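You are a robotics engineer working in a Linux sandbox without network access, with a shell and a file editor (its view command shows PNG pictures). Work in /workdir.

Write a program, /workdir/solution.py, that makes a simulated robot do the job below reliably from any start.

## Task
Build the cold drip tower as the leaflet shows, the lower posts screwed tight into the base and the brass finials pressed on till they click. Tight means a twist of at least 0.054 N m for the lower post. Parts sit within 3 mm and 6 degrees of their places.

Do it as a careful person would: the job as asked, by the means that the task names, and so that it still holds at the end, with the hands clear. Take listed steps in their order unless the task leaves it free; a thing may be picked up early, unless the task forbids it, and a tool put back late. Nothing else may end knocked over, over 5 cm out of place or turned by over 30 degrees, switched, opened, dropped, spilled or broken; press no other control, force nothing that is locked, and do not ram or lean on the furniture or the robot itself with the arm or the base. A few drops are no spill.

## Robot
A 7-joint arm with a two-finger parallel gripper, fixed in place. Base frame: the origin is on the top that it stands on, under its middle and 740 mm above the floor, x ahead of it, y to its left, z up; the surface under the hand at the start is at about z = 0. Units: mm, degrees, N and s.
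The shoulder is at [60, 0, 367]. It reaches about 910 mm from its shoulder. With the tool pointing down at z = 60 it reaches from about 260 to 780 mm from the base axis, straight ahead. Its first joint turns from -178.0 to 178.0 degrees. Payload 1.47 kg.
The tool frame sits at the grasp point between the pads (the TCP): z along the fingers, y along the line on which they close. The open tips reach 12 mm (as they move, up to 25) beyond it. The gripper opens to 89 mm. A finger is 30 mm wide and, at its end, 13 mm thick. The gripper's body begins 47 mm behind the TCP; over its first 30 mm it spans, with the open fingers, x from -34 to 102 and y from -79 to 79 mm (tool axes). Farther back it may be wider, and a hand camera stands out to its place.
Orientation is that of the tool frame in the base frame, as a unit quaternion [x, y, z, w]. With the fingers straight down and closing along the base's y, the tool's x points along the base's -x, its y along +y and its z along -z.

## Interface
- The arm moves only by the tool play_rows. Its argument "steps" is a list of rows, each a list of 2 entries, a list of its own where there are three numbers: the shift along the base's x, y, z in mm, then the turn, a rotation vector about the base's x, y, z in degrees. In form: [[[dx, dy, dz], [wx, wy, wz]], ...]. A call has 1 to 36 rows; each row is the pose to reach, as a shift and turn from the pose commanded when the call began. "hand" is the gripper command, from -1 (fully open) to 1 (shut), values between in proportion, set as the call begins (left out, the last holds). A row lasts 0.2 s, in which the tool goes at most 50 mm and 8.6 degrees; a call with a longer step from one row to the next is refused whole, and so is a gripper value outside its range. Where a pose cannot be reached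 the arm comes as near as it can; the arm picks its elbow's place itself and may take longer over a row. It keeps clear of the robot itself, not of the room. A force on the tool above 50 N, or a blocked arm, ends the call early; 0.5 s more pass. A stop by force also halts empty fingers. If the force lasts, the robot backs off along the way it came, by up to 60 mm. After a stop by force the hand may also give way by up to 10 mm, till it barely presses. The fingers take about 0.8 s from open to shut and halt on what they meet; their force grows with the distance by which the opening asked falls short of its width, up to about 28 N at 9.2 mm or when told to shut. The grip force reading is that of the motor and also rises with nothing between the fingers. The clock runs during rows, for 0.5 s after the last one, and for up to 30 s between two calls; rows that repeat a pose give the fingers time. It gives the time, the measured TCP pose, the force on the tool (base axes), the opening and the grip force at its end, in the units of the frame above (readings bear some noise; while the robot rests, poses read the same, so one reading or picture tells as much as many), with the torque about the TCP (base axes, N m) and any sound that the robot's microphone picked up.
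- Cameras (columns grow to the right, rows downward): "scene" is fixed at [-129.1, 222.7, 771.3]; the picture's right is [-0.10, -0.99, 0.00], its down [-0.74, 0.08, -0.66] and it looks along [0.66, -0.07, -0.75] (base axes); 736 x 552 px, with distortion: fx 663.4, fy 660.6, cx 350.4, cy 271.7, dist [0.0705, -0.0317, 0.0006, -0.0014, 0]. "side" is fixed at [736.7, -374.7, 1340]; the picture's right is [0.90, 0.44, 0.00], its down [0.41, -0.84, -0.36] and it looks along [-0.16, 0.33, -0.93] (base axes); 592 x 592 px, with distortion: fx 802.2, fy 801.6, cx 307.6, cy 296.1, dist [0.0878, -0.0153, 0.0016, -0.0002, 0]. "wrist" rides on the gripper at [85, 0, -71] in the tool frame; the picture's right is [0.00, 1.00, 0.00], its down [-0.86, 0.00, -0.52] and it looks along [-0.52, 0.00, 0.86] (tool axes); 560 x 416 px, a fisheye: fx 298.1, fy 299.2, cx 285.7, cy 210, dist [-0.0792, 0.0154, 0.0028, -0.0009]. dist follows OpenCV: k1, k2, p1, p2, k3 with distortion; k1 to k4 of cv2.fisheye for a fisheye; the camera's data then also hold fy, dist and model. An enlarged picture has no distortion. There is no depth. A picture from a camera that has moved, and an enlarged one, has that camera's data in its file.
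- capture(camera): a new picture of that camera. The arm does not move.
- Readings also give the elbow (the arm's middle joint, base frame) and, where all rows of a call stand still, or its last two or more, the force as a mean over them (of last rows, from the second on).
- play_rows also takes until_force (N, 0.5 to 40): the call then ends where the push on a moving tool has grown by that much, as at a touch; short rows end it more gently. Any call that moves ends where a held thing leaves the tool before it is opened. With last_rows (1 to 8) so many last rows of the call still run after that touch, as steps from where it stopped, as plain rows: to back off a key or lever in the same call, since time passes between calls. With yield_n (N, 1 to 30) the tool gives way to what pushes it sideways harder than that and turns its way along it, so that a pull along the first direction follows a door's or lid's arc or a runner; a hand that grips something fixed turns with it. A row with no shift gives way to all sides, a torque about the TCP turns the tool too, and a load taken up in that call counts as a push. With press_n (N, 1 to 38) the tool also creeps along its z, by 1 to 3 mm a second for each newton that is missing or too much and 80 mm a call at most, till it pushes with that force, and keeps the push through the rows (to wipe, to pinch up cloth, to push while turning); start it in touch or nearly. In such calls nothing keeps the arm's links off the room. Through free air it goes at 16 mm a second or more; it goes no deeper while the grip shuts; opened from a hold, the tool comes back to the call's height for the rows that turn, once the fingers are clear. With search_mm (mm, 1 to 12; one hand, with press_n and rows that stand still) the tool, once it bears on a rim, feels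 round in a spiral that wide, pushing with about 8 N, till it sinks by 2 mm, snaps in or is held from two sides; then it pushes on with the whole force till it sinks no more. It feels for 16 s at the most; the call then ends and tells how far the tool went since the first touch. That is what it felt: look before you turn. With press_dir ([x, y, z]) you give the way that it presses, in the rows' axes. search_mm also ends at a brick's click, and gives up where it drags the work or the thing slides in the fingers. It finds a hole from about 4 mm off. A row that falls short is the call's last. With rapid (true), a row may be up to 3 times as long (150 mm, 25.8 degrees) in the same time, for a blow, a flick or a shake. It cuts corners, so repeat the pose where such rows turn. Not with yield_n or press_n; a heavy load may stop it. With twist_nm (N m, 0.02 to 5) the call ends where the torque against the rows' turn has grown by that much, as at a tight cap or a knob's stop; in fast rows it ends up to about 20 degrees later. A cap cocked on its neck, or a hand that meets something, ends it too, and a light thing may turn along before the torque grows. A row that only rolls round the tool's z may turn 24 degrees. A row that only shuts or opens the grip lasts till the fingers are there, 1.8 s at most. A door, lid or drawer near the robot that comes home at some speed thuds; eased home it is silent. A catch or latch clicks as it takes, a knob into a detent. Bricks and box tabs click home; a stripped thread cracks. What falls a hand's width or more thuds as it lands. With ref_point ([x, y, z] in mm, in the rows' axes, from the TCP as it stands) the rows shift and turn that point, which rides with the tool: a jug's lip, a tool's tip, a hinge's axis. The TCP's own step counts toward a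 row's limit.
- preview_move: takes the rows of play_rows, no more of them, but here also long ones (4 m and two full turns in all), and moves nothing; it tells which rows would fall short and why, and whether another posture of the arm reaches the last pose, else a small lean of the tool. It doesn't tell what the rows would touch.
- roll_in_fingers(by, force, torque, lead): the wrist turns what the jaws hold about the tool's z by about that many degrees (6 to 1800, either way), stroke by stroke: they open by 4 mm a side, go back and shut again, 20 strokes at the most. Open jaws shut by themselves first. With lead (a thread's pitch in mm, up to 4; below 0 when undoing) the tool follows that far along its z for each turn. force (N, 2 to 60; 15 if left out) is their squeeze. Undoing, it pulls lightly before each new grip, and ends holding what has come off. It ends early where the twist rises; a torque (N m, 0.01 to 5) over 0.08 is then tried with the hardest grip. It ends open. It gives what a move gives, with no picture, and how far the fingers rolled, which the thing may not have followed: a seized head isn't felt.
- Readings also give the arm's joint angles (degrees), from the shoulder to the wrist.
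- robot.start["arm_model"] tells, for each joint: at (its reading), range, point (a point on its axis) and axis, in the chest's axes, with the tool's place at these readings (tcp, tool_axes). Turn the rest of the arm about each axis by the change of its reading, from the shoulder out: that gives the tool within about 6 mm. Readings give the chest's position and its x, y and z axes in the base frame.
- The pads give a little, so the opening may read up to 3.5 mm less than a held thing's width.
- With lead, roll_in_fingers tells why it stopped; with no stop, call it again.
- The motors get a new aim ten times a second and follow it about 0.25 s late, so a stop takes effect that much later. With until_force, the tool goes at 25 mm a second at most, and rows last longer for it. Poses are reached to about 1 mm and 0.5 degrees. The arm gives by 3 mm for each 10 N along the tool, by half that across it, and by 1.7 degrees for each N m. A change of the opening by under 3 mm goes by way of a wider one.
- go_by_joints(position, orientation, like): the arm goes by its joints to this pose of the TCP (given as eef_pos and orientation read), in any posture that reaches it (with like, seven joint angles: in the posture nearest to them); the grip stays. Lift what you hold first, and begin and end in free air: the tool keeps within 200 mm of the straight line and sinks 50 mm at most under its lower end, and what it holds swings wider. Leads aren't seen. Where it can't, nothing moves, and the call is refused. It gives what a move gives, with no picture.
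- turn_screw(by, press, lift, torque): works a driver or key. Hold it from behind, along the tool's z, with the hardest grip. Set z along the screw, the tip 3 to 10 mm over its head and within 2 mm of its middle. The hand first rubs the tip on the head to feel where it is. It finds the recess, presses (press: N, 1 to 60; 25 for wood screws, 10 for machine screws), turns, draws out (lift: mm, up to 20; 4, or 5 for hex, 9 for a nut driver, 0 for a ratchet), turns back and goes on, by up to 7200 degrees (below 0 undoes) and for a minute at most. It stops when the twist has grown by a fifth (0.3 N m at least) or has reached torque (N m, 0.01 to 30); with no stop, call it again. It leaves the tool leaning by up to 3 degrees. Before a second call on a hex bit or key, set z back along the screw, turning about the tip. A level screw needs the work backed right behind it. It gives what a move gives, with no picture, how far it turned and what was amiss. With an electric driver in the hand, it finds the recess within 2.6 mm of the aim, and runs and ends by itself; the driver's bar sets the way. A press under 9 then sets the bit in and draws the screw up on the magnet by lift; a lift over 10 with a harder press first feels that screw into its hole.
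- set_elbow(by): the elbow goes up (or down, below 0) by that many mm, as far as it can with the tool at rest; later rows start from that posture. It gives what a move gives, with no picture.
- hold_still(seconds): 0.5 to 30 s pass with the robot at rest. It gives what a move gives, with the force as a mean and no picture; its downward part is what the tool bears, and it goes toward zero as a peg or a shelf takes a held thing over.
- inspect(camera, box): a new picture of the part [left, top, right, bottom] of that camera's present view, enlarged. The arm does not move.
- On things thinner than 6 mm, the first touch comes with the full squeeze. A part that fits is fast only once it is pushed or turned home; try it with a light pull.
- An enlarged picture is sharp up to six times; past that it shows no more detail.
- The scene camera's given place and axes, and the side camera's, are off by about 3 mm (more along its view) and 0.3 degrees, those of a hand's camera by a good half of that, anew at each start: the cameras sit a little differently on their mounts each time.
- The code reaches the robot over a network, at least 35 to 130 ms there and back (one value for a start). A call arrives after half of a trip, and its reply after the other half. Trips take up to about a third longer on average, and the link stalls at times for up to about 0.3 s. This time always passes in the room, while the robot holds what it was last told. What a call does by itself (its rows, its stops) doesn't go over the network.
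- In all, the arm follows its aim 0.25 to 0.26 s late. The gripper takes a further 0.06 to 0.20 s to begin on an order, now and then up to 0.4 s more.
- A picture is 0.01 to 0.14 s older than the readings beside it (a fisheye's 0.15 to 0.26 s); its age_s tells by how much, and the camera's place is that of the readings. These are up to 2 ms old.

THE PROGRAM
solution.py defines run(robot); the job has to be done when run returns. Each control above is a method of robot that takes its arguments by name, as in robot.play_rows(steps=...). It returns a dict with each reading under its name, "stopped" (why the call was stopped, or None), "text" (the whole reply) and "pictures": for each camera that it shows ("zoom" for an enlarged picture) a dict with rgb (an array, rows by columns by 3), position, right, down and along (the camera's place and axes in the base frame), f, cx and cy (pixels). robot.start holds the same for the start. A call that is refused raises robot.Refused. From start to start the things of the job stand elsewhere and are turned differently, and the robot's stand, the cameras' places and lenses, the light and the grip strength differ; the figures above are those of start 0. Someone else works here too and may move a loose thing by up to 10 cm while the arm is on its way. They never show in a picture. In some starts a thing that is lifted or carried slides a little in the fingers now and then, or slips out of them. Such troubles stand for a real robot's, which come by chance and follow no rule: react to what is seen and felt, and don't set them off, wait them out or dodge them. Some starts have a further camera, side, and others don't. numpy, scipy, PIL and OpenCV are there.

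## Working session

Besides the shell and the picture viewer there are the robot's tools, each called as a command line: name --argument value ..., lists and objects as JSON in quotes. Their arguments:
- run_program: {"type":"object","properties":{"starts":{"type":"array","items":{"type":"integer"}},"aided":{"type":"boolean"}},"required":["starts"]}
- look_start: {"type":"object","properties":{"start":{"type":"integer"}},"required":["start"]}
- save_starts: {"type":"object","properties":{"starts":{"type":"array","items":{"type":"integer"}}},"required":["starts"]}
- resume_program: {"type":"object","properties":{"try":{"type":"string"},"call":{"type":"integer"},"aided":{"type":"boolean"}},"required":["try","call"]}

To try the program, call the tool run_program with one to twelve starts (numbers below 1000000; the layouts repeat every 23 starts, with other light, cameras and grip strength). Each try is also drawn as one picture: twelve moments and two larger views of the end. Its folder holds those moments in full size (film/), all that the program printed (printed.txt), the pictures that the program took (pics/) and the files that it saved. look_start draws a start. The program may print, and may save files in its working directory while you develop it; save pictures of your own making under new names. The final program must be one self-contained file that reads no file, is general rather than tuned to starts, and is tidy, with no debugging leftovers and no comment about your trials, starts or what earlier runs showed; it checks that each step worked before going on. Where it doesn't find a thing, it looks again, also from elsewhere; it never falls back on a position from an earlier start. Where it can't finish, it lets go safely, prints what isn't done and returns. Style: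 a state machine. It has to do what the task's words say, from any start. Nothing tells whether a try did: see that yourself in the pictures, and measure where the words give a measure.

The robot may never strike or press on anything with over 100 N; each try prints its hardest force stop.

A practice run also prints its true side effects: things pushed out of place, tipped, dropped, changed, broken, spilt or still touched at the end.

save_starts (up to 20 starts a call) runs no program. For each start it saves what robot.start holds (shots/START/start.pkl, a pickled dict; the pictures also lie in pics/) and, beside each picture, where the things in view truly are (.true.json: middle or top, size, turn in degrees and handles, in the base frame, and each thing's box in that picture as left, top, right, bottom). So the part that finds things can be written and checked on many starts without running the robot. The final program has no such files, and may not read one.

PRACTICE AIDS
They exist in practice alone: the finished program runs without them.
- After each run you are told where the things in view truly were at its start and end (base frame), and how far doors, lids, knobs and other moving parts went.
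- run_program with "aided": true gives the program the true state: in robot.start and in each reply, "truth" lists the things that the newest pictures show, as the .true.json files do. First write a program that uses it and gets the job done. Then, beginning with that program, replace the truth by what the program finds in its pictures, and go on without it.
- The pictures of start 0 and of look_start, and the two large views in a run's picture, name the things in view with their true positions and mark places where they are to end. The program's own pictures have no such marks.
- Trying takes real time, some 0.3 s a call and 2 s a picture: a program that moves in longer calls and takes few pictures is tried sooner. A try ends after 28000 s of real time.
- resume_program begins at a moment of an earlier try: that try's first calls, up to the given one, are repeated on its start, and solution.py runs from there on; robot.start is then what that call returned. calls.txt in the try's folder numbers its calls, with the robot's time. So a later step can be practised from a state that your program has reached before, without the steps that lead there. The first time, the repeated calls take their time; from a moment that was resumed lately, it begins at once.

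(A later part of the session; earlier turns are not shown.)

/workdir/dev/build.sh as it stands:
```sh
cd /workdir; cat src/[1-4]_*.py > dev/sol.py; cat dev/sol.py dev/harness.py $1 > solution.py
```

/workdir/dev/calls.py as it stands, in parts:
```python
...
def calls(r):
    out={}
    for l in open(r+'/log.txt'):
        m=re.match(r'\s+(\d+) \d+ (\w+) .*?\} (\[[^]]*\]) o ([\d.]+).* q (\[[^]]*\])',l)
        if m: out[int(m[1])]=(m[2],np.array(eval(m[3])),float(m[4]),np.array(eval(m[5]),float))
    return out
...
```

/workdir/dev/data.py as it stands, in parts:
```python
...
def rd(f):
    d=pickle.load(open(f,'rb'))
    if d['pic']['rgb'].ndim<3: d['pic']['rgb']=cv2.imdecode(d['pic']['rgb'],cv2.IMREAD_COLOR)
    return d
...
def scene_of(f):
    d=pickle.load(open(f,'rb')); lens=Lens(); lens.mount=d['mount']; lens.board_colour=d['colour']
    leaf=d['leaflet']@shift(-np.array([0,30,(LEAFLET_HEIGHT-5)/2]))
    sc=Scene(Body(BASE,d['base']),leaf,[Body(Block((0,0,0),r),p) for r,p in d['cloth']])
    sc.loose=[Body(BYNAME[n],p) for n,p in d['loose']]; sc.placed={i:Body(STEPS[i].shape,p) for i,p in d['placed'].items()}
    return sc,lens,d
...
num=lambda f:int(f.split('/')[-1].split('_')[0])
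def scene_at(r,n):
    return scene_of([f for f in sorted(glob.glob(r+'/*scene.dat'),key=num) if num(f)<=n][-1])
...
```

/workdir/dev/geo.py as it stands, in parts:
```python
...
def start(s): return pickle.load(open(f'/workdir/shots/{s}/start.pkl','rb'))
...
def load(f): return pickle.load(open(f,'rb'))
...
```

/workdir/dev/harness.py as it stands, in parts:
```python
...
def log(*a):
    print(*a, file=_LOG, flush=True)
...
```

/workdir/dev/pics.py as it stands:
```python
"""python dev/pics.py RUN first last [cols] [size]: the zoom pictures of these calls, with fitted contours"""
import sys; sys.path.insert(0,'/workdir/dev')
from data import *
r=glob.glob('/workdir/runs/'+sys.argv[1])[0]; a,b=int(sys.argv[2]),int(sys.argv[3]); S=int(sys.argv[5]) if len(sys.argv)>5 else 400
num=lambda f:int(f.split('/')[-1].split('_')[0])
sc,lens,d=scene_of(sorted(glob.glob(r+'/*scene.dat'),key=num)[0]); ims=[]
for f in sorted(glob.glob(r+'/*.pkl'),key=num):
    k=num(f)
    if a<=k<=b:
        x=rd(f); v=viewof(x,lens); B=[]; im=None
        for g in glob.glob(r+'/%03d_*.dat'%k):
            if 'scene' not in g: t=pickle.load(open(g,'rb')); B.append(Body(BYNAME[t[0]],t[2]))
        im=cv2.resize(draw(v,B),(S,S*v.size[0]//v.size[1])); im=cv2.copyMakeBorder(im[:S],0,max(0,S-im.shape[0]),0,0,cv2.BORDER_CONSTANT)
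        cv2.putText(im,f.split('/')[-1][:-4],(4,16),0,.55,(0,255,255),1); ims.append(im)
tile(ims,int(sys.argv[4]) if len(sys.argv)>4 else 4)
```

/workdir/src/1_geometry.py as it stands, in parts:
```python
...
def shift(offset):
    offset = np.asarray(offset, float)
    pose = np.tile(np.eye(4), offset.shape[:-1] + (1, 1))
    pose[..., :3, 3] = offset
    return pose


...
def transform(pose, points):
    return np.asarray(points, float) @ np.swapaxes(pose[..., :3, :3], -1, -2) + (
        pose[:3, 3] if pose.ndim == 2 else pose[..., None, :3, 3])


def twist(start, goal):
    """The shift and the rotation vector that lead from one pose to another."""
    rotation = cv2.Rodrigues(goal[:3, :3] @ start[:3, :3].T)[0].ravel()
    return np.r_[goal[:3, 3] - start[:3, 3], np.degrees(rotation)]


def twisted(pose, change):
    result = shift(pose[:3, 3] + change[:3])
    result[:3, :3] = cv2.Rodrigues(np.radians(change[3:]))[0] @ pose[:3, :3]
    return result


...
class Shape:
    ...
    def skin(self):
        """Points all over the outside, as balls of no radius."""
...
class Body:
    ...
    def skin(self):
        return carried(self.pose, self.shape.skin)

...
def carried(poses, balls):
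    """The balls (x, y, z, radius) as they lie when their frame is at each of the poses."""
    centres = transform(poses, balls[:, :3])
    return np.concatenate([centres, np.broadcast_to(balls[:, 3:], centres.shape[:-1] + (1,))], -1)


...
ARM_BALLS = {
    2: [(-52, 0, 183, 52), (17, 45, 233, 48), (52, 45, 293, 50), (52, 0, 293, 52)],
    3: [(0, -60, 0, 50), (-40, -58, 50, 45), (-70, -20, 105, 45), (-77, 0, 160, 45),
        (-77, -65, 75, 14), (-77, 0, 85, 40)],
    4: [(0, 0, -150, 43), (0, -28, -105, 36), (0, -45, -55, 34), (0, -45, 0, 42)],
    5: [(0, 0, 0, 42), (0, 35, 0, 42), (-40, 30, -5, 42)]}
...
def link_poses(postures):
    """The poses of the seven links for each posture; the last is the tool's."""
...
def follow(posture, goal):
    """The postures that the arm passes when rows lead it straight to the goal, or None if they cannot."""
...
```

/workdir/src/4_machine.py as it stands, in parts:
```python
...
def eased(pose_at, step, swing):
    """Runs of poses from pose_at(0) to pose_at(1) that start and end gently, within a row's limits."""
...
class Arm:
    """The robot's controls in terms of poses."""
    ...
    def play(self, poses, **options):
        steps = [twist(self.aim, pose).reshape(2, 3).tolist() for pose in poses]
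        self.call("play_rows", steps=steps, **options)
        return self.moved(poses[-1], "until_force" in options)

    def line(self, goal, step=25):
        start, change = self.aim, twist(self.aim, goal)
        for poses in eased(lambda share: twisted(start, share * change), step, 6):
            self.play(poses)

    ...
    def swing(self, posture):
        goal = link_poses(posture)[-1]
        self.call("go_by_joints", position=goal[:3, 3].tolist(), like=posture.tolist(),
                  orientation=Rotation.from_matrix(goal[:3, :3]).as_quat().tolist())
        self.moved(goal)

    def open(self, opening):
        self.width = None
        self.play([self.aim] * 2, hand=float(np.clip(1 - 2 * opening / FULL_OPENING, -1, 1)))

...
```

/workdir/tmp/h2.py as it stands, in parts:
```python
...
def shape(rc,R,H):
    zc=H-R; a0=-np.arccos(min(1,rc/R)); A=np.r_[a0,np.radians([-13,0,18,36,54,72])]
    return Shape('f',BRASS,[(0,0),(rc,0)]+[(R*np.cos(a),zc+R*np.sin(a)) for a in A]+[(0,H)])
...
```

View /workdir/tmp/m.png

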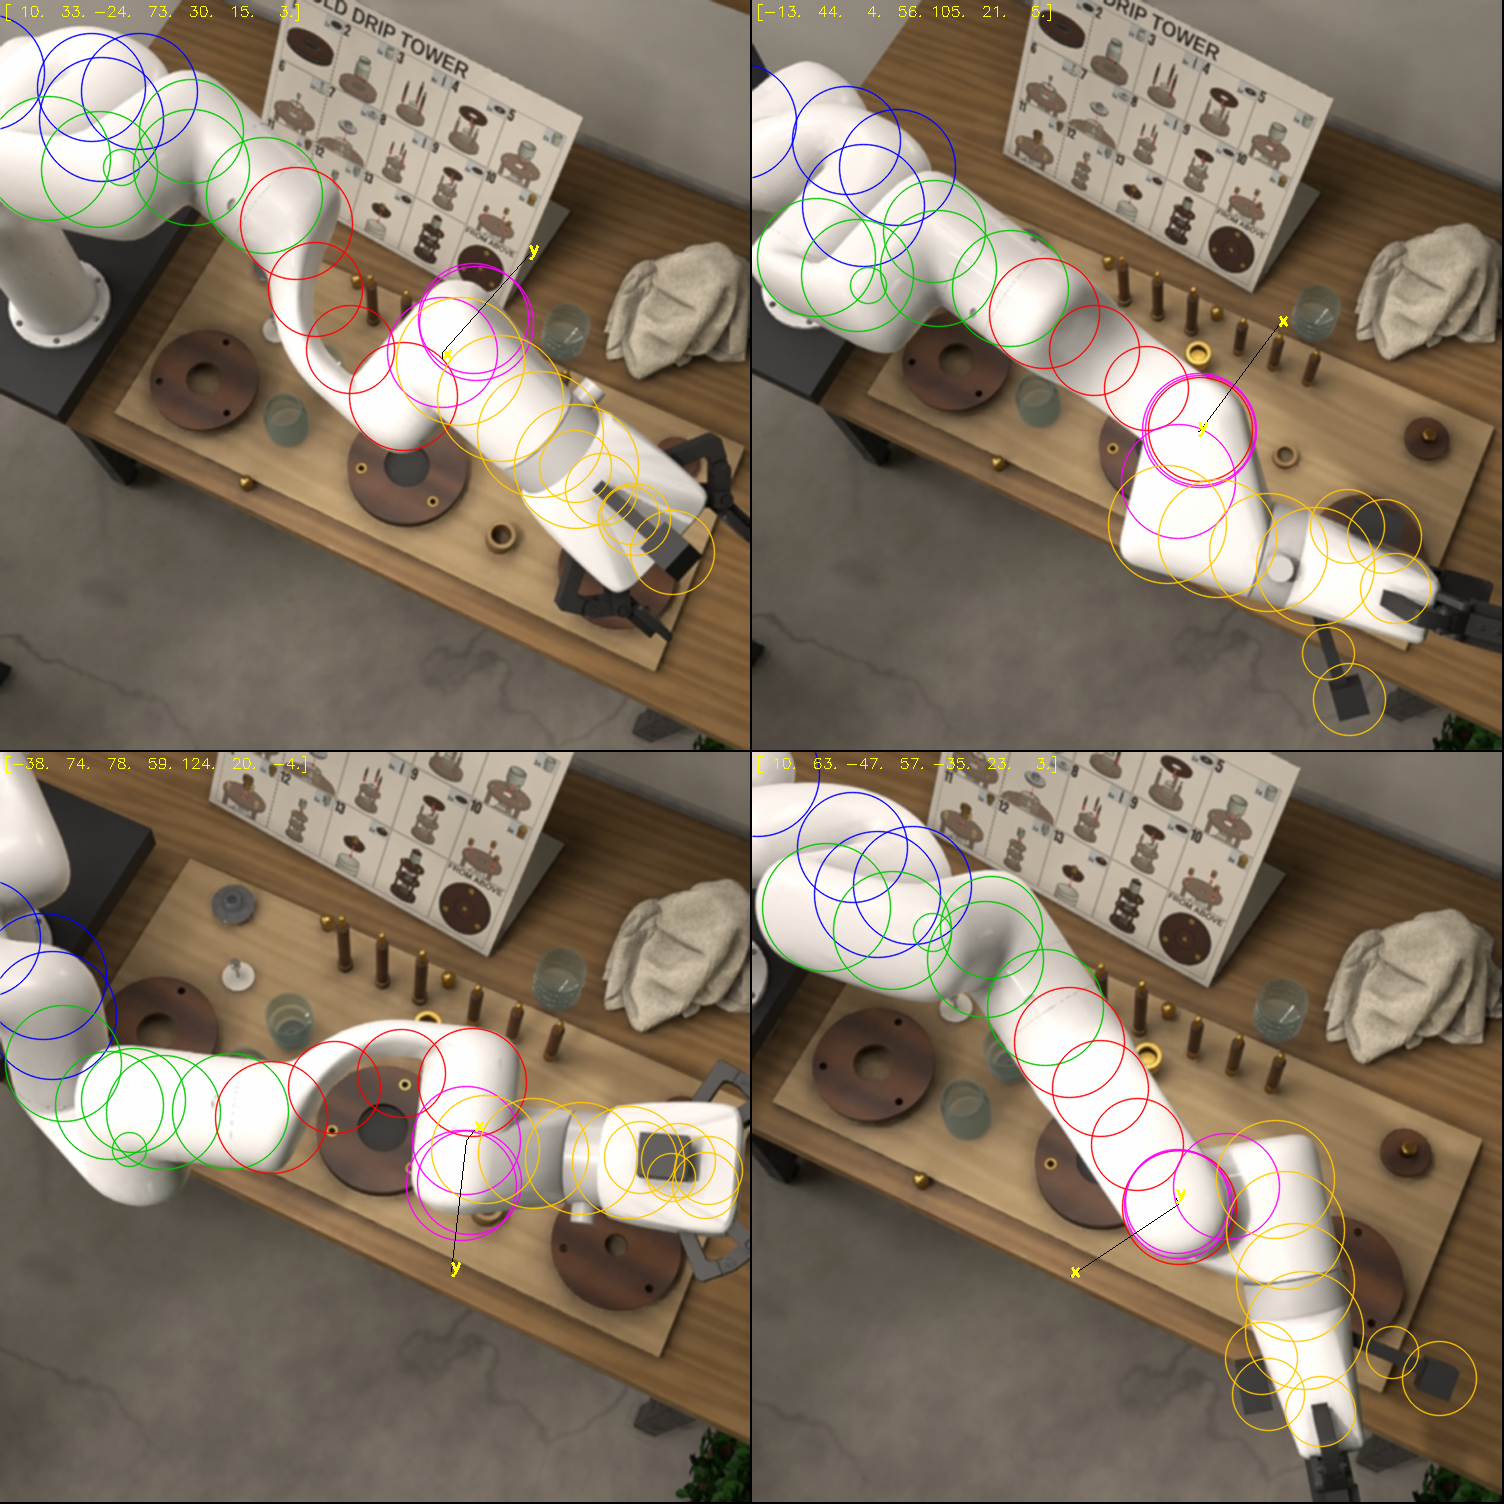

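```bash
cd /workdir; cat > tmp/t.py <<'E'
import sys,re; sys.path.insert(0,'/workdir/dev')
from data import *
for run,ns in (('031_start36',(350,409,412)),('031_start37',(471,474))):
    r='/workdir/runs/'+run
    for n in ns:
        sc,lens,d=scene_at(r,n); x=rd(glob.glob(r+'/%03d_*.pkl'%n)[0]); q=np.array(x['state']['joint angles']); L=link_poses(q)
        print(run,n,q,'tcp err',(L[-1][:3,3]-x['state']['eef_pos']).round(1))
        tower=list(sc.placed.values()); P=np.concatenate([b.skin[:,:3] for b in tower]); own=np.concatenate([[b.shape.name]*len(b.skin) for b in tower])
        for i in (3,4,5):
            B=carried(L[i],np.array(ARM_BALLS[i],float)); g=(norm(P[:,None]-B[:,:3],axis=2)-B[:,3]).min(1); j=np.argmin(g)
            print('   link',i,'gap %.1f'%g[j],own[j],P[j].round(),'local',transform(inv(L[i]),P[j]).round())
        print('   ',[(t['name'],t['centre'],t['tilt']) for t in x['truth'] if t['centre'][2]>110])
E
python tmp/t.py; sed -n 345,352p runs/031_start36/calls.txt | cut -c1-200;  python dev/pics.py 031_start36 409 412 2 600
```

```text
031_start36 350 [-52.7  53.9   8.3  80.5  -9.3  46.3 -71.2] tcp err [ 0.3  0.6 -0.2]
   link 3 gap 171.1 upper post [ 341. -348.  227.] local [ 67. -42. 315.]
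   link 4 gap 51.2 upper post [ 410. -424.  227.] local [ 79. -29.  47.]
   link 5 gap 53.0 upper post [ 414. -423.  227.] local [ 19. -26.  90.]
    [('upper post', [437.0, -326.0, 178.0], 0), ('upper post', [340.0, -352.0, 178.0], 0), ('upper post', [412.0, -423.0, 178.0], 0), ('wide holed shelf', [396.0, -366.0, 124.0], 0), ('narrow holed shelf', [396.0, -366.0, 212.0], 0), ('grounds glass', [395.0, -366.0, 130.0], 0), ('ceramic filter', [396.0, -365.0, 130.0], 0), ('drip spreader', [395.0, -365.0, 166.0], 0), ('brass finial', [437.0, -326.0, 229.0], 0)]
031_start36 409 [-53.5  68.4  35.7  91.8  15.7 -37.  -45.4] tcp err [-0.2 -0.8  0.3]
   link 3 gap 82.3 finial [ 435. -320.  238.] local [-114.  -83.  249.]
   link 4 gap 20.7 narrow shelf [ 425. -301.  215.] local [-32. -82. -79.]
   link 5 gap 70.7 narrow shelf [ 443. -312.  207.] local [-76. -80. -21.]
    [('upper post', [437.0, -325.0, 178.0], 0), ('upper post', [340.0, -352.0, 178.0], 0), ('upper post', [411.0, -423.0, 178.0], 0), ('wide holed shelf', [396.0, -366.0, 124.0], 0), ('narrow holed shelf', [396.0, -367.0, 212.0], 0), ('grounds glass', [395.0, -366.0, 130.0], 0), ('ceramic filter', [396.0, -365.0, 130.0], 0), ('drip spreader', [395.0, -365.0, 166.0], 0), ('brass finial', [411.0, -423.0, 229.0], 0), ('brass finial', [437.0, -325.0, 230.0], 0)]
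031_start36 412 [-43.   80.8  29.4  65.1  18.7 -25.7 -45.8] tcp err [ 0.2  0.7 -0.1]
   link 3 gap 46.8 finial [ 440. -318.  236.] local [-98. -79. 202.]
   link 4 gap 26.2 narrow shelf [ 443. -312.  215.] local [ -34.  -77. -123.]
   link 5 gap 97.5 narrow shelf [ 462. -339.  207.] local [-99. -80. -66.]
    [('upper post', [437.0, -328.0, 179.0], 3), ('upper post', [340.0, -352.0, 178.0], 0), ('upper post', [410.0, -424.0, 179.0], 3), ('wide holed shelf', [396.0, -366.0, 124.0], 0), ('narrow holed shelf', [395.0, -370.0, 213.0], 0), ('grounds glass', [395.0, -366.0, 130.0], 0), ('ceramic filter', [396.0, -365.0, 130.0], 0), ('drip spreader', [395.0, -365.0, 166.0], 0), ('brass finial', [409.0, -426.0, 229.0], 0), ('brass finial', [438.0, -330.0, 230.0], 3)]
031_start37 471 [-35.4  55.    9.4  91.1  26.9 -12.3 -32. ] tcp err [ 0.2 -0.1  0.7]
   link 3 gap 115.4 water glass [ 405. -339.  304.] local [ -66. -129.  255.]
   link 4 gap 22.5 narrow shelf [ 444. -313.  215.] local [  -3. -109.    2.]
   link 5 gap 66.4 finial [ 444. -321.  234.] local [ -20. -106.   -8.]
    [('upper post', [438.0, -327.0, 178.0], 0), ('upper post', [340.0, -352.0, 178.0], 0), ('upper post', [411.0, -423.0, 178.0], 0), ('wide holed shelf', [396.0, -367.0, 124.0], 0), ('narrow holed shelf', [396.0, -367.0, 212.0], 0), ('grounds glass', [396.0, -366.0, 130.0], 0), ('ceramic filter', [396.0, -367.0, 130.0], 0), ('drip spreader', [397.0, -366.0, 166.0], 0), ('brass drip valve', [397.0, -367.0, 209.0], 0), ('water glass', [397.0, -367.0, 261.0], 0), ('brass finial', [438.0, -327.0, 229.0], 0), ('brass finial', [411.0, -423.0, 229.0], 0)]
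031_start37 474 [-30.   70.7   2.8  68.5  31.6  -4.9 -32.9] tcp err [0.3 0.2 0.4]
   link 3 gap 91.1 water glass [ 405. -339.  304.] local [ -62. -131.  192.]
   link 4 gap 31.1 narrow shelf [ 451. -321.  215.] local [  -7. -109.  -61.]
   link 5 gap 81.3 narrow shelf [ 457. -329.  207.] local [ -16. -112.  -48.]
    [('upper post', [438.0, -326.0, 178.0], 0), ('upper post', [341.0, -352.0, 178.0], 0), ('upper post', [412.0, -423.0, 178.0], 0), ('wide holed shelf', [396.0, -367.0, 124.0], 0), ('narrow holed shelf', [396.0, -368.0, 212.0], 0), ('grounds glass', [396.0, -366.0, 130.0], 0), ('ceramic filter', [396.0, -367.0, 130.0], 0), ('drip spreader', [397.0, -366.0, 166.0], 0), ('brass drip valve', [397.0, -368.0, 209.0], 0), ('water glass', [397.0, -368.0, 261.0], 0), ('brass finial', [438.0, -326.0, 230.0], 0), ('brass finial', [411.0, -423.0, 230.0], 0)]
345 886.9 s play_rows
346 888.3 s hold_still
347 888.4 s inspect
348 890.3 s play_rows
349 891.7 s hold_still
350 891.8 s inspect
351 894.1 s play_rows
352 895.9 s play_rows
```

View /workdir/tmp/m.png

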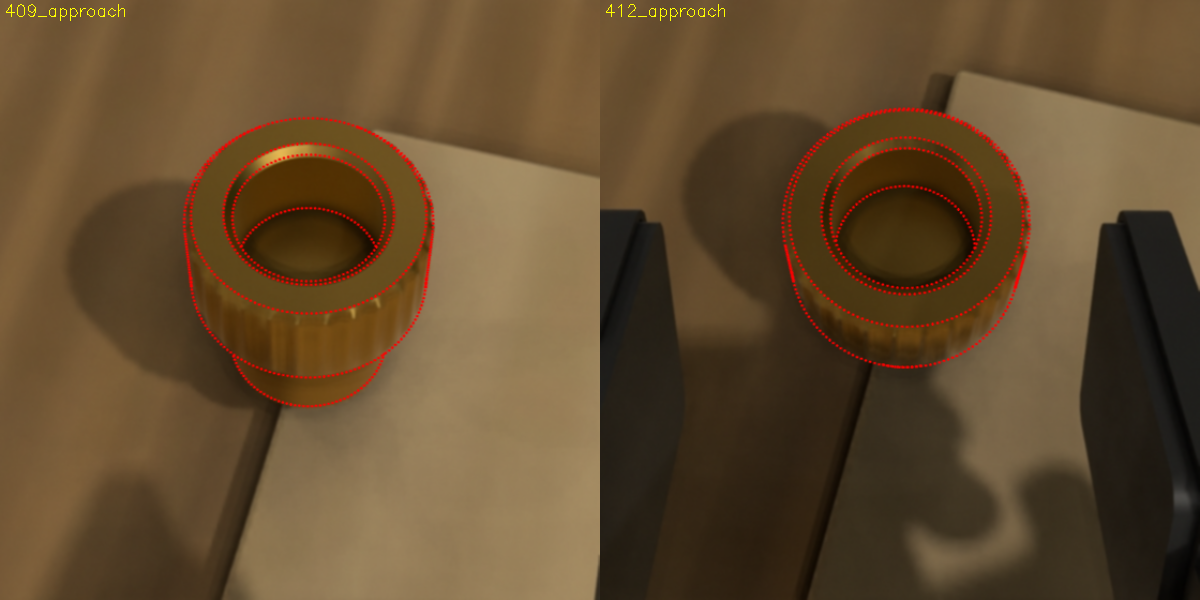

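```bash
cd /workdir; cat > tmp/t.py <<'E'
import sys,re; sys.path.insert(0,'/workdir/dev')
from data import *
from calls import calls
out=[]
for r in sorted(glob.glob('/workdir/runs/02[4-8]*')+glob.glob('/workdir/runs/03[01]*')):
    S=sorted(glob.glob(r+'/*scene.dat'),key=num)
    if not S: continue
    C=calls(r); ex={num(f):f for f in glob.glob(r+'/*.pkl')}; cur=None
    for n in sorted(ex):
        f=[x for x in S if num(x)<=n]
        if not f: continue
        if f[-1]!=cur:
            cur=f[-1]; sc,_,_=scene_of(cur); tower=list(sc.placed.values())
            P=np.concatenate([b.skin[:,:3] for b in tower]) if tower else None
        if P is None: continue
        q=np.array(pickle.load(open(ex[n],'rb'))['state']['joint angles']); L=link_poses(q)
        for i in (3,4,5):
            B=carried(L[i],np.array(ARM_BALLS[i],float)); g=(norm(P[:,None]-B[:,:3],axis=2)-B[:,3]).min(1); j=np.argmin(g)
            if g[j]<40: out.append((i,round(g[j],1),r[-11:],n,transform(inv(L[i]),P[j]).round().tolist()))
for o in sorted(out): print(o)
E
OMP_NUM_THREADS=1 python tmp/t.py
```

```text
Traceback (most recent call last):
  File "/workdir/tmp/t.py", line 6, in <module>
    S=sorted(glob.glob(r+'/*scene.dat'),key=num)
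  File "/workdir/dev/data.py", line 68, in <lambda>
    num=lambda f:int(f.split('/')[-1].split('_')[0])
                 ~~~^^^^^^^^^^^^^^^^^^^^^^^^^^^^^^^^
ValueError: invalid literal for int() with base 10: 'scene.dat'
```

```bash
cd /workdir; sed -i "s#/\*scene.dat'),key=num)#/[0-9]*scene.dat'),key=num)#; s#r+'/\*.pkl'#r+'/[0-9]*.pkl'#" tmp/t.py; OMP_NUM_THREADS=1 python tmp/t.py; df -h /workdir | tail -1
```

```text
(4, np.float64(20.7), '031_start36', 409, [-32.0, -82.0, -79.0])
(4, np.float64(22.5), '031_start37', 471, [-3.0, -109.0, 2.0])
(4, np.float64(23.0), '027_start33', 377, [58.0, -20.0, -17.0])
(4, np.float64(24.2), '027_start33', 410, [63.0, -26.0, 5.0])
(4, np.float64(26.2), '031_start36', 412, [-34.0, -77.0, -123.0])
(4, np.float64(28.3), '027_start50', 484, [42.0, -95.0, -25.0])
(4, np.float64(28.9), '027_start50', 487, [61.0, -82.0, -2.0])
(4, np.float64(29.4), '027_start48', 309, [70.0, -37.0, -13.0])
(4, np.float64(29.6), '031_start38', 313, [70.0, -36.0, -13.0])
(4, np.float64(29.9), '027_start50', 496, [-20.0, -98.0, 44.0])
(4, np.float64(30.6), '027_start52', 461, [1.0, -115.0, -21.0])
(4, np.float64(30.6), '031_start39', 439, [69.0, -65.0, -12.0])
(4, np.float64(30.7), '031_start37', 493, [-30.0, -110.0, -12.0])
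(4, np.float64(31.1), '031_start37', 474, [-7.0, -109.0, -61.0])
(4, np.float64(31.7), '031_start41', 287, [71.0, -31.0, -11.0])
(4, np.float64(32.3), '027_start52', 458, [-7.0, -118.0, 11.0])
(4, np.float64(32.5), '031_start39', 436, [72.0, -46.0, 20.0])
(4, np.float64(33.4), '028_start26', 860, [72.0, -24.0, -11.0])
(4, np.float64(34.0), '031_start38', 470, [72.0, -69.0, -6.0])
(4, np.float64(35.6), '031_start38', 467, [53.0, -97.0, -22.0])
(4, np.float64(35.6), '031_start43', 438, [72.0, -62.0, -24.0])
(4, np.float64(35.7), '031_start40', 461, [78.0, -47.0, 1.0])
(4, np.float64(36.1), '031_start40', 397, [77.0, -54.0, -6.0])
(4, np.float64(36.3), '031_start43', 435, [78.0, -39.0, 9.0])
(4, np.float64(37.5), '028_start26', 835, [77.0, -28.0, -11.0])
(4, np.float64(37.6), '031_start37', 496, [-34.0, -106.0, -70.0])
(4, np.float64(37.9), '027_start48', 405, [-41.0, -113.0, -6.0])
(5, np.float64(11.8), '027_start33', 377, [51.0, 10.0, 14.0])
(5, np.float64(20.2), '027_start33', 410, [59.0, -5.0, 18.0])
(5, np.float64(22.0), '030_start34', 379, [27.0, 83.0, -32.0])
(5, np.float64(22.2), '031_start42', 281, [27.0, 86.0, -29.0])
(5, np.float64(29.1), '030_start34', 376, [21.0, 91.0, 38.0])
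(5, np.float64(29.6), '028_start26', 860, [70.0, -4.0, -15.0])
(5, np.float64(30.1), '025_start11', 257, [20.0, 94.0, 37.0])
(5, np.float64(32.1), '027_start48', 309, [71.0, -20.0, -6.0])
(5, np.float64(32.2), '031_start38', 313, [71.0, -20.0, -5.0])
(5, np.float64(32.4), '031_start41', 287, [73.0, -15.0, -5.0])
(5, np.float64(32.4), '031_start42', 278, [21.0, 95.0, 38.0])
(5, np.float64(35.0), '028_start26', 835, [75.0, -9.0, -13.0])
(5, np.float64(35.0), '031_start37', 336, [50.0, 91.0, 18.0])
(5, np.float64(35.1), '028_start26', 857, [77.0, 29.0, 5.0])
/dev/vda        252G  3.6G   78G   5% /
```

```bash
cd /workdir; cat > dev/h_arm2.py <<'E'
def HOOK(robot):
    arm = Arm(robot); _P.tag = 'arm'
    arm.line(shift([60, -250, 150]) @ arm.aim)
    cases = [([-35.4, 55., 9.4, 91.1, 26.9, -12.3, -32.], [-30., 70.7, 2.8, 68.5, 31.6, -4.9, -32.9]),
             ([-53.5, 68.4, 35.7, 91.8, 15.7, -37., -45.4], [-43., 80.8, 29.4, 65.1, 18.7, -25.7, -45.8])]
    for a, b in cases:
        a, b = np.array(a), np.array(b); a[1] -= 20; b[1] -= 20
        A, B = link_poses(a)[-1], link_poses(b)[-1]
        poses = eased(lambda s: twisted(A, s * twist(A, B)), 35, 6)[0]
        log('predicted', follow(a, B)[-1].round(1))
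        for k in range(1, len(poses) + 1):
            arm.swing(a); log('   start', arm.posture)
            arm.play(poses[:k]); log('   rows', k, arm.posture, (link_poses(arm.posture)[4][:3, 3] - link_poses(follow(a, poses[k - 1])[-1])[4][:3, 3]).round(1))
E
sh dev/build.sh dev/h_arm2.py
```

```text
(no output)
```

run_program --starts '[14]' --aided true

```text
start 14: the program ran to its end; ended at 3 s after 1 calls; force stops 0; side effects: none; picture: runs/033_start14/film.png
truly, at the start (base frame, mm): upper post middle [543.0, -270.0, 62.0], turned -45.0 degrees; upper post middle [578.0, -305.0, 62.0], turned -45.0 degrees; upper post middle [614.0, -341.0, 62.0], turned -45.0 degrees; wide holed shelf middle [185.0, -169.0, 30.0], turned -45.0 degrees; narrow holed shelf middle [595.0, -579.0, 30.0], turned -45.0 degrees; small glass carafe middle [223.0, -306.0, 46.0], turned -94.0 degrees; grounds glass middle [270.0, -45.0, 44.0], turned -48.0 degrees; ceramic filter middle [501.0, -130.0, 28.0], turned -115.0 degrees; drip spreader middle [330.0, -102.0, 23.0], turned -146.0 degrees; brass drip valve middle [688.0, -387.0, 35.0], turned -175.0 degrees; water glass middle [519.0, -476.0, 55.0], turned 75.0 degrees; walnut tower lid middle [760.0, -433.0, 27.0], turned -42.0 degrees; lower post middle [423.0, -150.0, 76.0], turned -45.0 degrees; brass finial middle [425.0, -206.0, 24.0], turned -77.0 degrees; lower post middle [458.0, -185.0, 76.0], turned -45.0 degrees; brass finial middle [345.0, 11.0, 12.0], turned -158.0 degrees
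truly, at the end (base frame, mm): upper post middle [543.0, -270.0, 62.0], turned -45.0 degrees; upper post middle [578.0, -305.0, 62.0], turned -45.0 degrees; upper post middle [614.0, -341.0, 62.0], turned -45.0 degrees; wide holed shelf middle [185.0, -169.0, 30.0], turned -45.0 degrees; narrow holed shelf middle [595.0, -579.0, 30.0], turned -45.0 degrees; small glass carafe middle [223.0, -306.0, 46.0], turned -94.0 degrees; grounds glass middle [270.0, -45.0, 44.0], turned -48.0 degrees; ceramic filter middle [501.0, -130.0, 28.0], turned -115.0 degrees; drip spreader middle [330.0, -102.0, 23.0], turned -146.0 degrees; brass drip valve middle [688.0, -387.0, 35.0], turned -175.0 degrees; water glass middle [519.0, -476.0, 55.0], turned 75.0 degrees; walnut tower lid middle [760.0, -433.0, 27.0], turned -42.0 degrees; lower post middle [423.0, -150.0, 76.0], turned -45.0 degrees; brass finial middle [425.0, -206.0, 24.0], turned -77.0 degrees; lower post middle [458.0, -185.0, 76.0], turned -45.0 degrees; brass finial middle [345.0, 11.0, 12.0], turned -158.0 degrees
^^^^^^^^^^^^^^^^^^^^^^
  File "solution.py", line 1553, in moved
    raise Setback(self.stopped)
<run_path>.Setback: stopped in row 11: the arm was blocked; the commanded pose is now the measured one

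sim 4 real 3 cpu 1
```

```bash
cd /workdir; grep -E "predicted|start \[|rows [0-9]" runs/033_start14/log.txt; grep -n -A14 "^approach 17" runs/031_start37/log.txt | head -24 | cut -c1-200
```

```text
634:approach 17 lid real 2381
635-   468 1251 play_rows {'steps': 2, 'hand': 0.34758155230596177} [396.1, -366.3, 395.1] o 29.2 F [-0.1, 0.2, -0.5] q [-45, 3, -3, 102, 1, 75, -18] 
636-   469 1253 go_by_joints {} [693.2, -394.8, 125.4] o 29.2 F [0.1, 0.2, 0.0] q [-36, 55, 10, 91, 27, -12, -32] 
637-   471 1255 inspect {'box': [221, 128, 347, 254]} [693.6, -394.8, 125.9] o 29.2 F [0.5, 0.0, 0.5] q [-35, 55, 9, 91, 27, -12, -32] 
638-   @ still_there lid True 0.70 [ 0.4  0.  -0.3  0.   0.   0. ] [ 760.5 -433.1   24.5]
639-   472 1257 play_rows {'steps': 5} [736.7, -419.5, 76.2] o 29.2 F [-0.4, 1.1, 0.1] q [-30, 71, 3, 68, 32, -5, -33] the forearm leant on something, up to 11 N ; heard: pop, pop, pop
640-   474 1258 inspect {'box': [199, 166, 368, 335]} [736.6, -419.3, 76.2] o 29.2 F [-0.1, 0.5, 0.9] q [-30, 71, 3, 68, 32, -5, -33] 
641-   @ still_there lid True 0.78 [0. 0. 0. 0. 0. 0.] [ 760.6 -433.1   24.5]
642-grasp 17 lid real 2408
643-   475 1260 play_rows {'steps': 6, 'until_force': 5} [755.1, -428.5, 54.4] o 29.2 F [0.0, -0.3, 0.1] q [-28, 80, -2, 56, 31, 0, -28] 
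644-   476 1262 play_rows {'steps': 4, 'hand': 1} [755.0, -428.5, 54.5] o 15.8 F [-0.2, -0.2, 0.9] q [-28, 80, -2, 56, 31, 0, -28] 
645-lift 17 lid real 2417
646-   477 1264 play_rows {'steps': 8} [754.2, -429.7, 93.8] o 15.8 F [-0.1, 0.1, -0.3] q [-28, 73, -3, 62, 31, 1, -28] 
647-   478 1266 play_rows {'steps': 5} [755.4, -430.0, 149.1] o 0.0 F [-0.7, -0.1, 0.4] q [-26, 65, -5, 67, 31, 4, -27] 
648-SETBACK lift the part left the fingers
--
662:approach 17 lid real 2447
663-   490 1289 play_rows {'steps': 2, 'hand': 0.34758155230596177} [700.1, -371.3, 228.6] o 29.2 F [0.8, 0.8, -1.1] q [-33, 42, 4, 83, -11, 28, -25] 
664-   491 1291 go_by_joints {} [697.5, -382.7, 120.1] o 29.2 F [0.2, -0.8, 0.3] q [-49, 58, 28, 90, 37, -10, -89] 
665-   493 1293 inspect {'box': [221, 126, 347, 252]} [697.8, -382.4, 120.4] o 29.2 F [0.5, -0.1, 0.4] q [-49, 58, 28, 90, 37, -10, -89] 
666-   @ still_there lid True 0.71 [ 0.1  0.  -0.1  0.2 -0.  -0. ] [ 771.7 -412.4   22.3]
667-   494 1295 play_rows {'steps': 5} [745.4, -396.5, 71.8] o 29.2 F [0.0, 0.4, -1.1] q [-38, 71, 17, 68, 40, -2, -86] 
668-   496 1296 inspect {'box': [200, 163, 370, 333]} [745.2, -396.5, 71.8] o 29.2 F [1.1, 0.4, 1.3] q [-38, 71, 17, 68, 40, -2, -86] 
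669-   @ still_there lid True 0.71 [ 0.2 -0.1 -0.2  0.1 -0.2  0.1] [ 771.9 -412.4   22.1]
```

```bash
cd /workdir; sed -i 's/shift(\[60, -250, 150\])/shift([0, 0, 60])/' dev/h_arm2.py; sh dev/build.sh dev/h_arm2.py; cat runs/033_start14/log.txt | head -3 | cut -c1-300
```

```text
   1 4 play_rows {'steps': 19} [478.3, -152.1, 399.8] o 88.9 F [0.4, 0.0, 0.1] q [96, -78, -56, 105, -67, 119, -149] the wrist leant on something, up to 17 N ; stopped in row 11: the arm was blocked; the commanded pose is now the measured one
Traceback (most recent call last):
  File "solution.py", line 2110, in run
```

run_program --starts '[14]' --aided true

```text
start 14: the program ran to its end; ended at 2 s after 1 calls; force stops 0; side effects: none; picture: runs/034_start14/film.png
truly, at the start (base frame, mm): upper post middle [543.0, -270.0, 62.0], turned -45.0 degrees; upper post middle [578.0, -305.0, 62.0], turned -45.0 degrees; upper post middle [614.0, -341.0, 62.0], turned -45.0 degrees; wide holed shelf middle [185.0, -169.0, 30.0], turned -45.0 degrees; narrow holed shelf middle [595.0, -579.0, 30.0], turned -45.0 degrees; small glass carafe middle [223.0, -306.0, 46.0], turned -94.0 degrees; grounds glass middle [270.0, -45.0, 44.0], turned -48.0 degrees; ceramic filter middle [501.0, -130.0, 28.0], turned -115.0 degrees; drip spreader middle [330.0, -102.0, 23.0], turned -146.0 degrees; brass drip valve middle [688.0, -387.0, 35.0], turned -175.0 degrees; water glass middle [519.0, -476.0, 55.0], turned 75.0 degrees; walnut tower lid middle [760.0, -433.0, 27.0], turned -42.0 degrees; lower post middle [423.0, -150.0, 76.0], turned -45.0 degrees; brass finial middle [425.0, -206.0, 24.0], turned -77.0 degrees; lower post middle [458.0, -185.0, 76.0],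 turned -45.0 degrees; brass finial middle [345.0, 11.0, 12.0], turned -158.0 degrees
truly, at the end (base frame, mm): upper post middle [543.0, -270.0, 62.0], turned -45.0 degrees; upper post middle [578.0, -305.0, 62.0], turned -45.0 degrees; upper post middle [614.0, -341.0, 62.0], turned -45.0 degrees; wide holed shelf middle [185.0, -169.0, 30.0], turned -45.0 degrees; narrow holed shelf middle [595.0, -579.0, 30.0], turned -45.0 degrees; small glass carafe middle [223.0, -306.0, 46.0], turned -94.0 degrees; grounds glass middle [270.0, -45.0, 44.0], turned -48.0 degrees; ceramic filter middle [501.0, -130.0, 28.0], turned -115.0 degrees; drip spreader middle [330.0, -102.0, 23.0], turned -146.0 degrees; brass drip valve middle [688.0, -387.0, 35.0], turned -175.0 degrees; water glass middle [519.0, -476.0, 55.0], turned 75.0 degrees; walnut tower lid middle [760.0, -433.0, 27.0], turned -42.0 degrees; lower post middle [423.0, -150.0, 76.0], turned -45.0 degrees; brass finial middle [425.0, -206.0, 24.0], turned -77.0 degrees; lower post middle [458.0, -185.0, 76.0], turned -45.0 degrees; brass finial middle [345.0, 11.0, 12.0], turned -158.0 degrees
le "solution.py", line 1553, in moved
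    raise Setback(self.stopped)
<run_path>.Setback: stopped in row 5: the arm was blocked (hand on something outside); the commanded pose is now the measured one

sim 2 real 1 cpu 1
```

```bash
cd /workdir; grep -E "predicted|start \[|rows [0-9]" runs/034_start14/log.txt
```

```text
(no output)
```

```bash
cd /workdir; head -2 runs/034_start14/log.txt | cut -c1-300; python - <<'E'
import pickle
for s in range(23):
    d=pickle.load(open(f'shots/{s}/start.pkl','rb')); print(s,d['eef_pos'],[round(x) for x in d['joint angles']],d['orientation'])
E
head -12 runs/031_start37/log.txt | cut -c1-200
```

```text
   1 2 play_rows {'steps': 5} [446.6, -44.9, 380.3] o 88.9 F [0.5, 0.2, 0.2] q [71, -40, -59, 122, -33, 84, -156] the wrist leant on something, up to 57 N ; hardest press of base, trunk or arm so far: 57 N ; stopped in row 5: the arm was blocked (hand on something outside); the commanded pose is now
Traceback (most recent call last):
0 [354.6, 383.3, 302.6] [47, 4, 6, 116, 0, 60, -127] [0.0, 1.0, 0.0, 0.0]
1 [393.8, -204.4, 313.6] [-59, -16, 26, 134, 8, 60, 142] [0.0, 1.0, 0.0, 0.0]
2 [308.5, 291.7, 323.4] [42, -16, 7, 134, 2, 62, -132] [0.0, 1.0, 0.0, 0.0]
3 [455.9, -80.8, 325.5] [-100, -54, 68, 126, 49, 84, 129] [0.0, 1.0, 0.0, 0.0]
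4 [476.7, -240.7, 294.4] [-53, 4, 24, 118, -2, 58, 152] [0.0, 1.0, 0.0, 0.0]
5 [462.3, 253.9, 316.8] [24, 2, 9, 117, 0, 62, -148] [0.0, 1.0, 0.0, 0.0]
6 [461.2, -37.1, 300.7] [70, -32, -67, 131, -32, 66, -159] [0.0, 1.0, 0.0, 0.0]
7 [364.3, -300.7, 264.7] [-48, -3, 4, 132, 0, 52, 135] [0.0, 1.0, 0.0, 0.0]
8 [490.0, -212.6, 257.0] [-22, 6, -4, 121, 1, 52, 153] [0.0, 1.0, 0.0, 0.0]
9 [261.0, -381.6, 331.6] [-66, -7, 3, 124, 0, 63, 117] [0.0, 1.0, 0.0, 0.0]
10 [384.0, -30.6, 362.2] [61, -52, -49, 136, -36, 85, -150] [0.0, 1.0, 0.0, 0.0]
11 [421.7, -253.2, 345.3] [-10, -6, -24, 120, -3, 66, 147] [0.0, 1.0, 0.0, 0.0]
12 [451.4, 285.1, 270.7] [20, 6, 17, 119, -2, 55, -142] [0.0, 1.0, 0.0, 0.0]
13 [393.1, -41.8, 348.8] [72, -62, -55, 135, -46, 92, -144] [0.0, 1.0, 0.0, 0.0]
14 [453.9, -42.6, 336.5] [72, -41, -64, 128, -37, 76, -155] [0.0, 1.0, 0.0, 0.0]
15 [216.8, 328.8, 299.4] [57, -19, 7, 140, 3, 58, -118] [0.0, 1.0, 0.0, 0.0]
16 [455.2, 84.2, 280.3] [89, -31, -70, 133, -33, 62, -142] [0.0, 1.0, 0.0, 0.0]
17 [358.9, -294.6, 304.0] [-51, -8, 6, 130, 1, 58, 135] [0.0, 1.0, 0.0, 0.0]
18 [488.7, -215.5, 298.1] [-29, 4, 2, 118, 0, 59, 154] [0.0, 1.0, 0.0, 0.0]
19 [373.2, -337.8, 278.6] [-45, 1, -2, 124, 0, 55, 133] [0.0, 1.0, 0.0, 0.0]
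20 [291.1, 299.3, 275.8] [45, -14, 7, 140, 2, 54, -129] [0.0, 1.0, 0.0, 0.0]
21 [271.7, 361.8, 253.0] [54, -4, 6, 134, 1, 50, -121] [0.0, 1.0, 0.0, 0.0]
22 [312.7, -373.3, 296.0] [-56, -2, 0, 124, 0, 58, 124] [0.0, 1.0, 0.0, 0.0]
find_board None False real 0
   1 0 inspect {'box': [0, 0, 736, 552]} [456.7, -56.8, 318.3] o 88.7 F [-1.3, -0.2, -0.1] q [-46, -15, 35, 131, 10, 62, 164] 
survey None False real 7
   2 6 go_by_joints {} [372.9, -302.7, 230.4] o 88.7 F [0.2, -0.2, 1.3] q [-31, -2, -8, 139, -24, 39, 164] 
   4 7 inspect {'box': [179, 51, 391, 263]} [373.3, -302.2, 230.6] o 88.7 F [-0.5, 0.1, 0.7] q [-31, -2, -8, 139, -24, 39, 165] 
   5 10 go_by_joints {} [372.1, -405.9, 216.3] o 88.7 F [0.4, 0.5, -0.1] q [-47, 21, -9, 107, 11, 60, 55] 
   7 12 inspect {'box': [173, 46, 397, 270]} [372.1, -405.8, 216.5] o 88.7 F [0.1, 0.2, 0.0] q [-47, 21, -9, 107, 11, 60, 55] 
   8 15 go_by_joints {} [419.2, -321.3, 234.1] o 88.7 F [0.2, -0.3, -0.1] q [-36, 8, -3, 123, -12, 48, -50] 
   10 16 inspect {'box': [179, 52, 390, 263]} [419.5, -321.7, 234.0] o 88.7 F [0.7, 0.3, -0.7] q [-36, 9, -3, 123, -12, 48, -50] 
   11 18 go_by_joints {} [197.5, -254.8, 313.8] o 88.7 F [-1.4, 0.2, 0.3] q [-71, -28, -6, 146, 18, 73, -79] 
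   13 19 inspect {'box': [134, 7, 436, 308]} [197.4, -254.9, 314.1] o 88.7 F [-0.3, -0.4, -0.4] q [-71, -27, -6, 145, 18, 73, -79] 
   14 22 go_by_joints {} [307.0, -231.5, 334.3] o 88.7 F [0.4, 0.5, 0.1] q [-35, -22, -17, 137, 11, 71, -75] 
```

View /workdir/runs/034_start14/film.png

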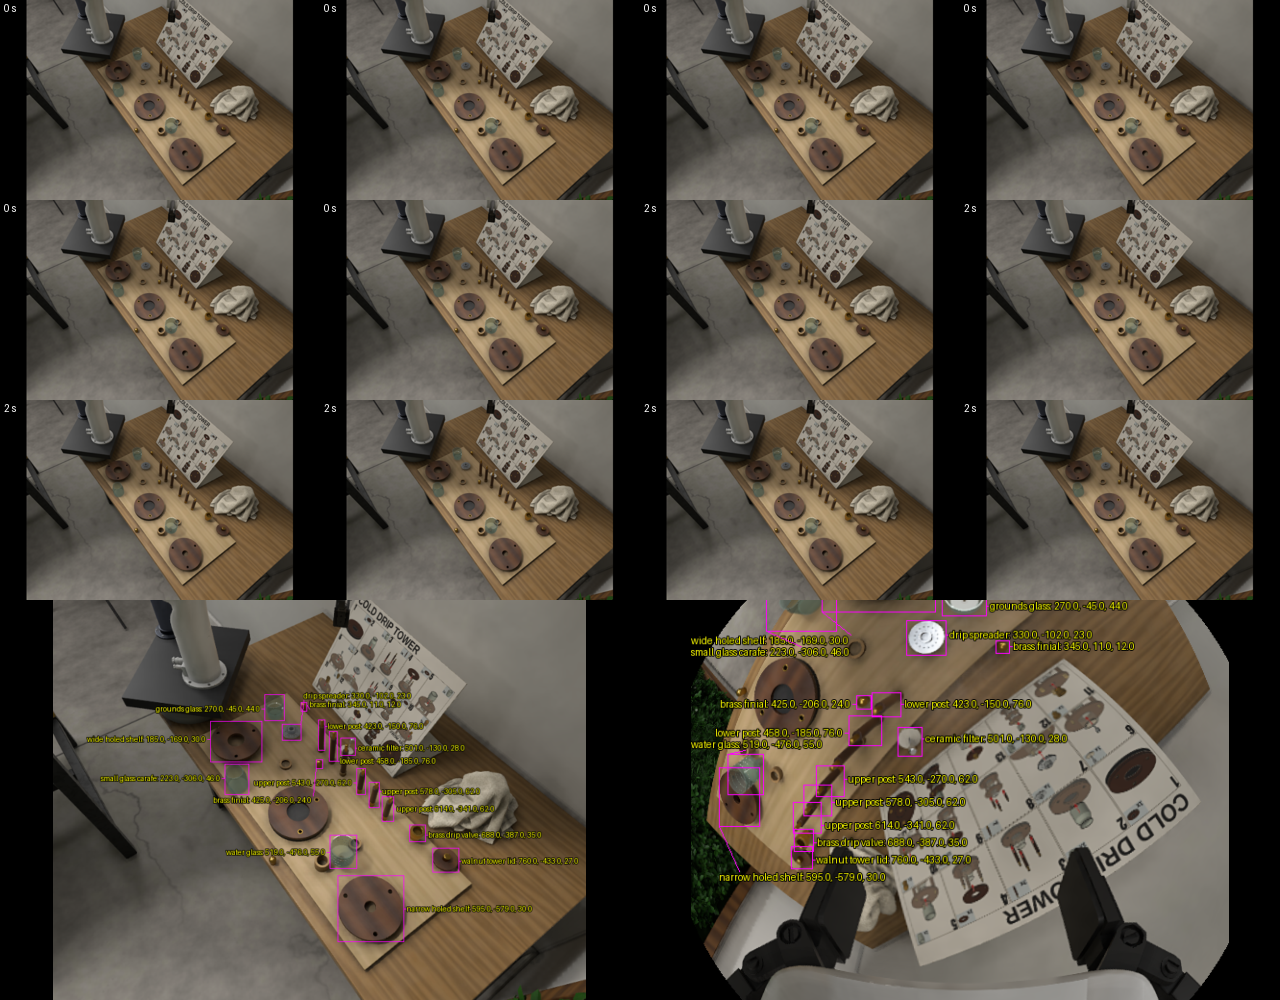

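```bash
cd /workdir; sed -i 's/shift(\[0, 0, 60\])/shift([60, -280, 0])/' dev/h_arm2.py; sh dev/build.sh dev/h_arm2.py
```

```text
(no output)
```

run_program --starts '[0]' --aided true

```text
start 0: the program ran to its end; ended at 33 s after 21 calls; force stops 0; side effects: none; picture: runs/035_start0/film.png
truly, at the start (base frame, mm): upper post middle [575.0, 193.0, 62.0], turned 0.0 degrees; upper post middle [625.0, 193.0, 62.0], turned 0.0 degrees; upper post middle [675.0, 193.0, 62.0], turned 0.0 degrees; wide holed shelf middle [250.0, 11.0, 30.0], turned 0.0 degrees; narrow holed shelf middle [830.0, 11.0, 30.0], turned 0.0 degrees; small glass carafe middle [376.0, 5.0, 46.0], turned 178.0 degrees; grounds glass middle [390.0, 83.0, 46.0], turned 0.0 degrees; ceramic filter middle [296.0, 122.0, 34.0], turned 108.0 degrees; drip spreader middle [244.0, 205.0, 23.0], turned 118.0 degrees; brass drip valve middle [535.0, 149.0, 35.0], turned -90.0 degrees; water glass middle [649.0, 267.0, 43.0], turned -93.0 degrees; walnut tower lid middle [845.0, 184.0, 27.0], turned 43.0 degrees; lower post middle [405.0, 193.0, 76.0], turned 0.0 degrees; brass finial middle [361.0, 232.0, 24.0], turned 35.0 degrees; lower post middle [455.0, 193.0, 76.0], turned 0.0 degrees; brass finial middle [527.0, 227.0, 24.0], turned 116.0 degrees
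truly, at the end (base frame, mm): upper post middle [575.0, 193.0, 62.0], turned 0.0 degrees; upper post middle [625.0, 193.0, 62.0], turned 0.0 degrees; upper post middle [675.0, 193.0, 62.0], turned 0.0 degrees; wide holed shelf middle [250.0, 11.0, 30.0], turned 0.0 degrees; narrow holed shelf middle [830.0, 11.0, 30.0], turned 0.0 degrees; small glass carafe middle [376.0, 5.0, 46.0], turned 178.0 degrees; grounds glass middle [390.0, 83.0, 46.0], turned 0.0 degrees; ceramic filter middle [296.0, 122.0, 34.0], turned 108.0 degrees; drip spreader middle [244.0, 205.0, 23.0], turned 118.0 degrees; brass drip valve middle [535.0, 149.0, 35.0], turned -90.0 degrees; water glass middle [649.0, 267.0, 43.0], turned -93.0 degrees; walnut tower lid middle [845.0, 184.0, 27.0], turned 43.0 degrees; lower post middle [405.0, 193.0, 76.0], turned 0.0 degrees; brass finial middle [361.0, 232.0, 24.0], turned 35.0 degrees; lower post middle [455.0, 193.0, 76.0], turned 0.0 degrees; brass finial middle [527.0, 227.0, 24.0], turned 116.0 degrees
sim 33 real 33 cpu 1
```

```bash
cd /workdir; grep -E "predicted|start \[|rows [0-9]|leant" runs/035_start0/log.txt | cut -c1-200
```

```text
predicted [-30.8  50.6   3.4  69.2  26.7  -5.3 -28.7]
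   start [-35.4  35.2  10.2  90.1  31.9 -12.  -37. ]
   rows 1 [-34.6  36.6   9.3  88.4  31.8 -11.6 -36.8] [4.3 3.9 3.4]
   start [-35.4  35.1  10.3  90.4  31.7 -12.2 -37. ]
   rows 2 [-33.3  40.2   7.7  83.5  31.6 -10.3 -35.7] [4.1 3.4 3.4]
   start [-35.4  35.2  10.3  90.5  31.5 -12.6 -36.7]
   rows 3 [-32.3  44.7   6.5  77.5  30.7  -8.5 -34.6] [3.2 4.4 1.8]
   start [-35.1  35.1   9.7  90.5  31.  -12.  -36. ]
   rows 4 [-30.8  49.    3.9  70.9  30.1  -5.8 -32.2] [3.3 1.7 3.1]
   start [-35.6  35.3  10.3  90.4  30.1 -12.3 -35.5]
   rows 5 [-30.4  50.6   3.   68.9  29.4  -5.1 -31. ] [1.4 1.4 1.3]
predicted [-43.4  61.1  30.6  64.9  19.5 -25.8 -47.6]
   start [-54.2  48.8  37.1  91.4  16.8 -37.  -47.6]
   rows 1 [-53.3  49.7  36.7  89.5  17.2 -36.1 -47.5] [1.  1.8 2.9]
   start [-54.3  49.   37.2  91.6  16.2 -37.3 -47. ]
   rows 2 [-50.8  52.3  35.2  83.8  17.8 -33.8 -47.8] [0.5 1.5 2.8]
   start [-53.9  48.8  36.6  91.6  15.9 -37.2 -46.3]
   rows 3 [-47.3  56.1  32.9  75.6  17.9 -30.5 -47.3] [0.9 0.6 0.7]
   start [-53.1  48.1  35.1  91.9  15.9 -36.9 -45.2]
   rows 4 [-44.1  59.2  30.1  68.5  18.6 -27.3 -46. ] [-0.5 -0.4 -1.3]
   start [-52.6  47.8  33.9  91.9  14.9 -36.6 -43.2]
   rows 5 [-42.7  60.4  28.2  65.6  18.1 -25.8 -44.1] [-3.  -2.6 -3. ]
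```

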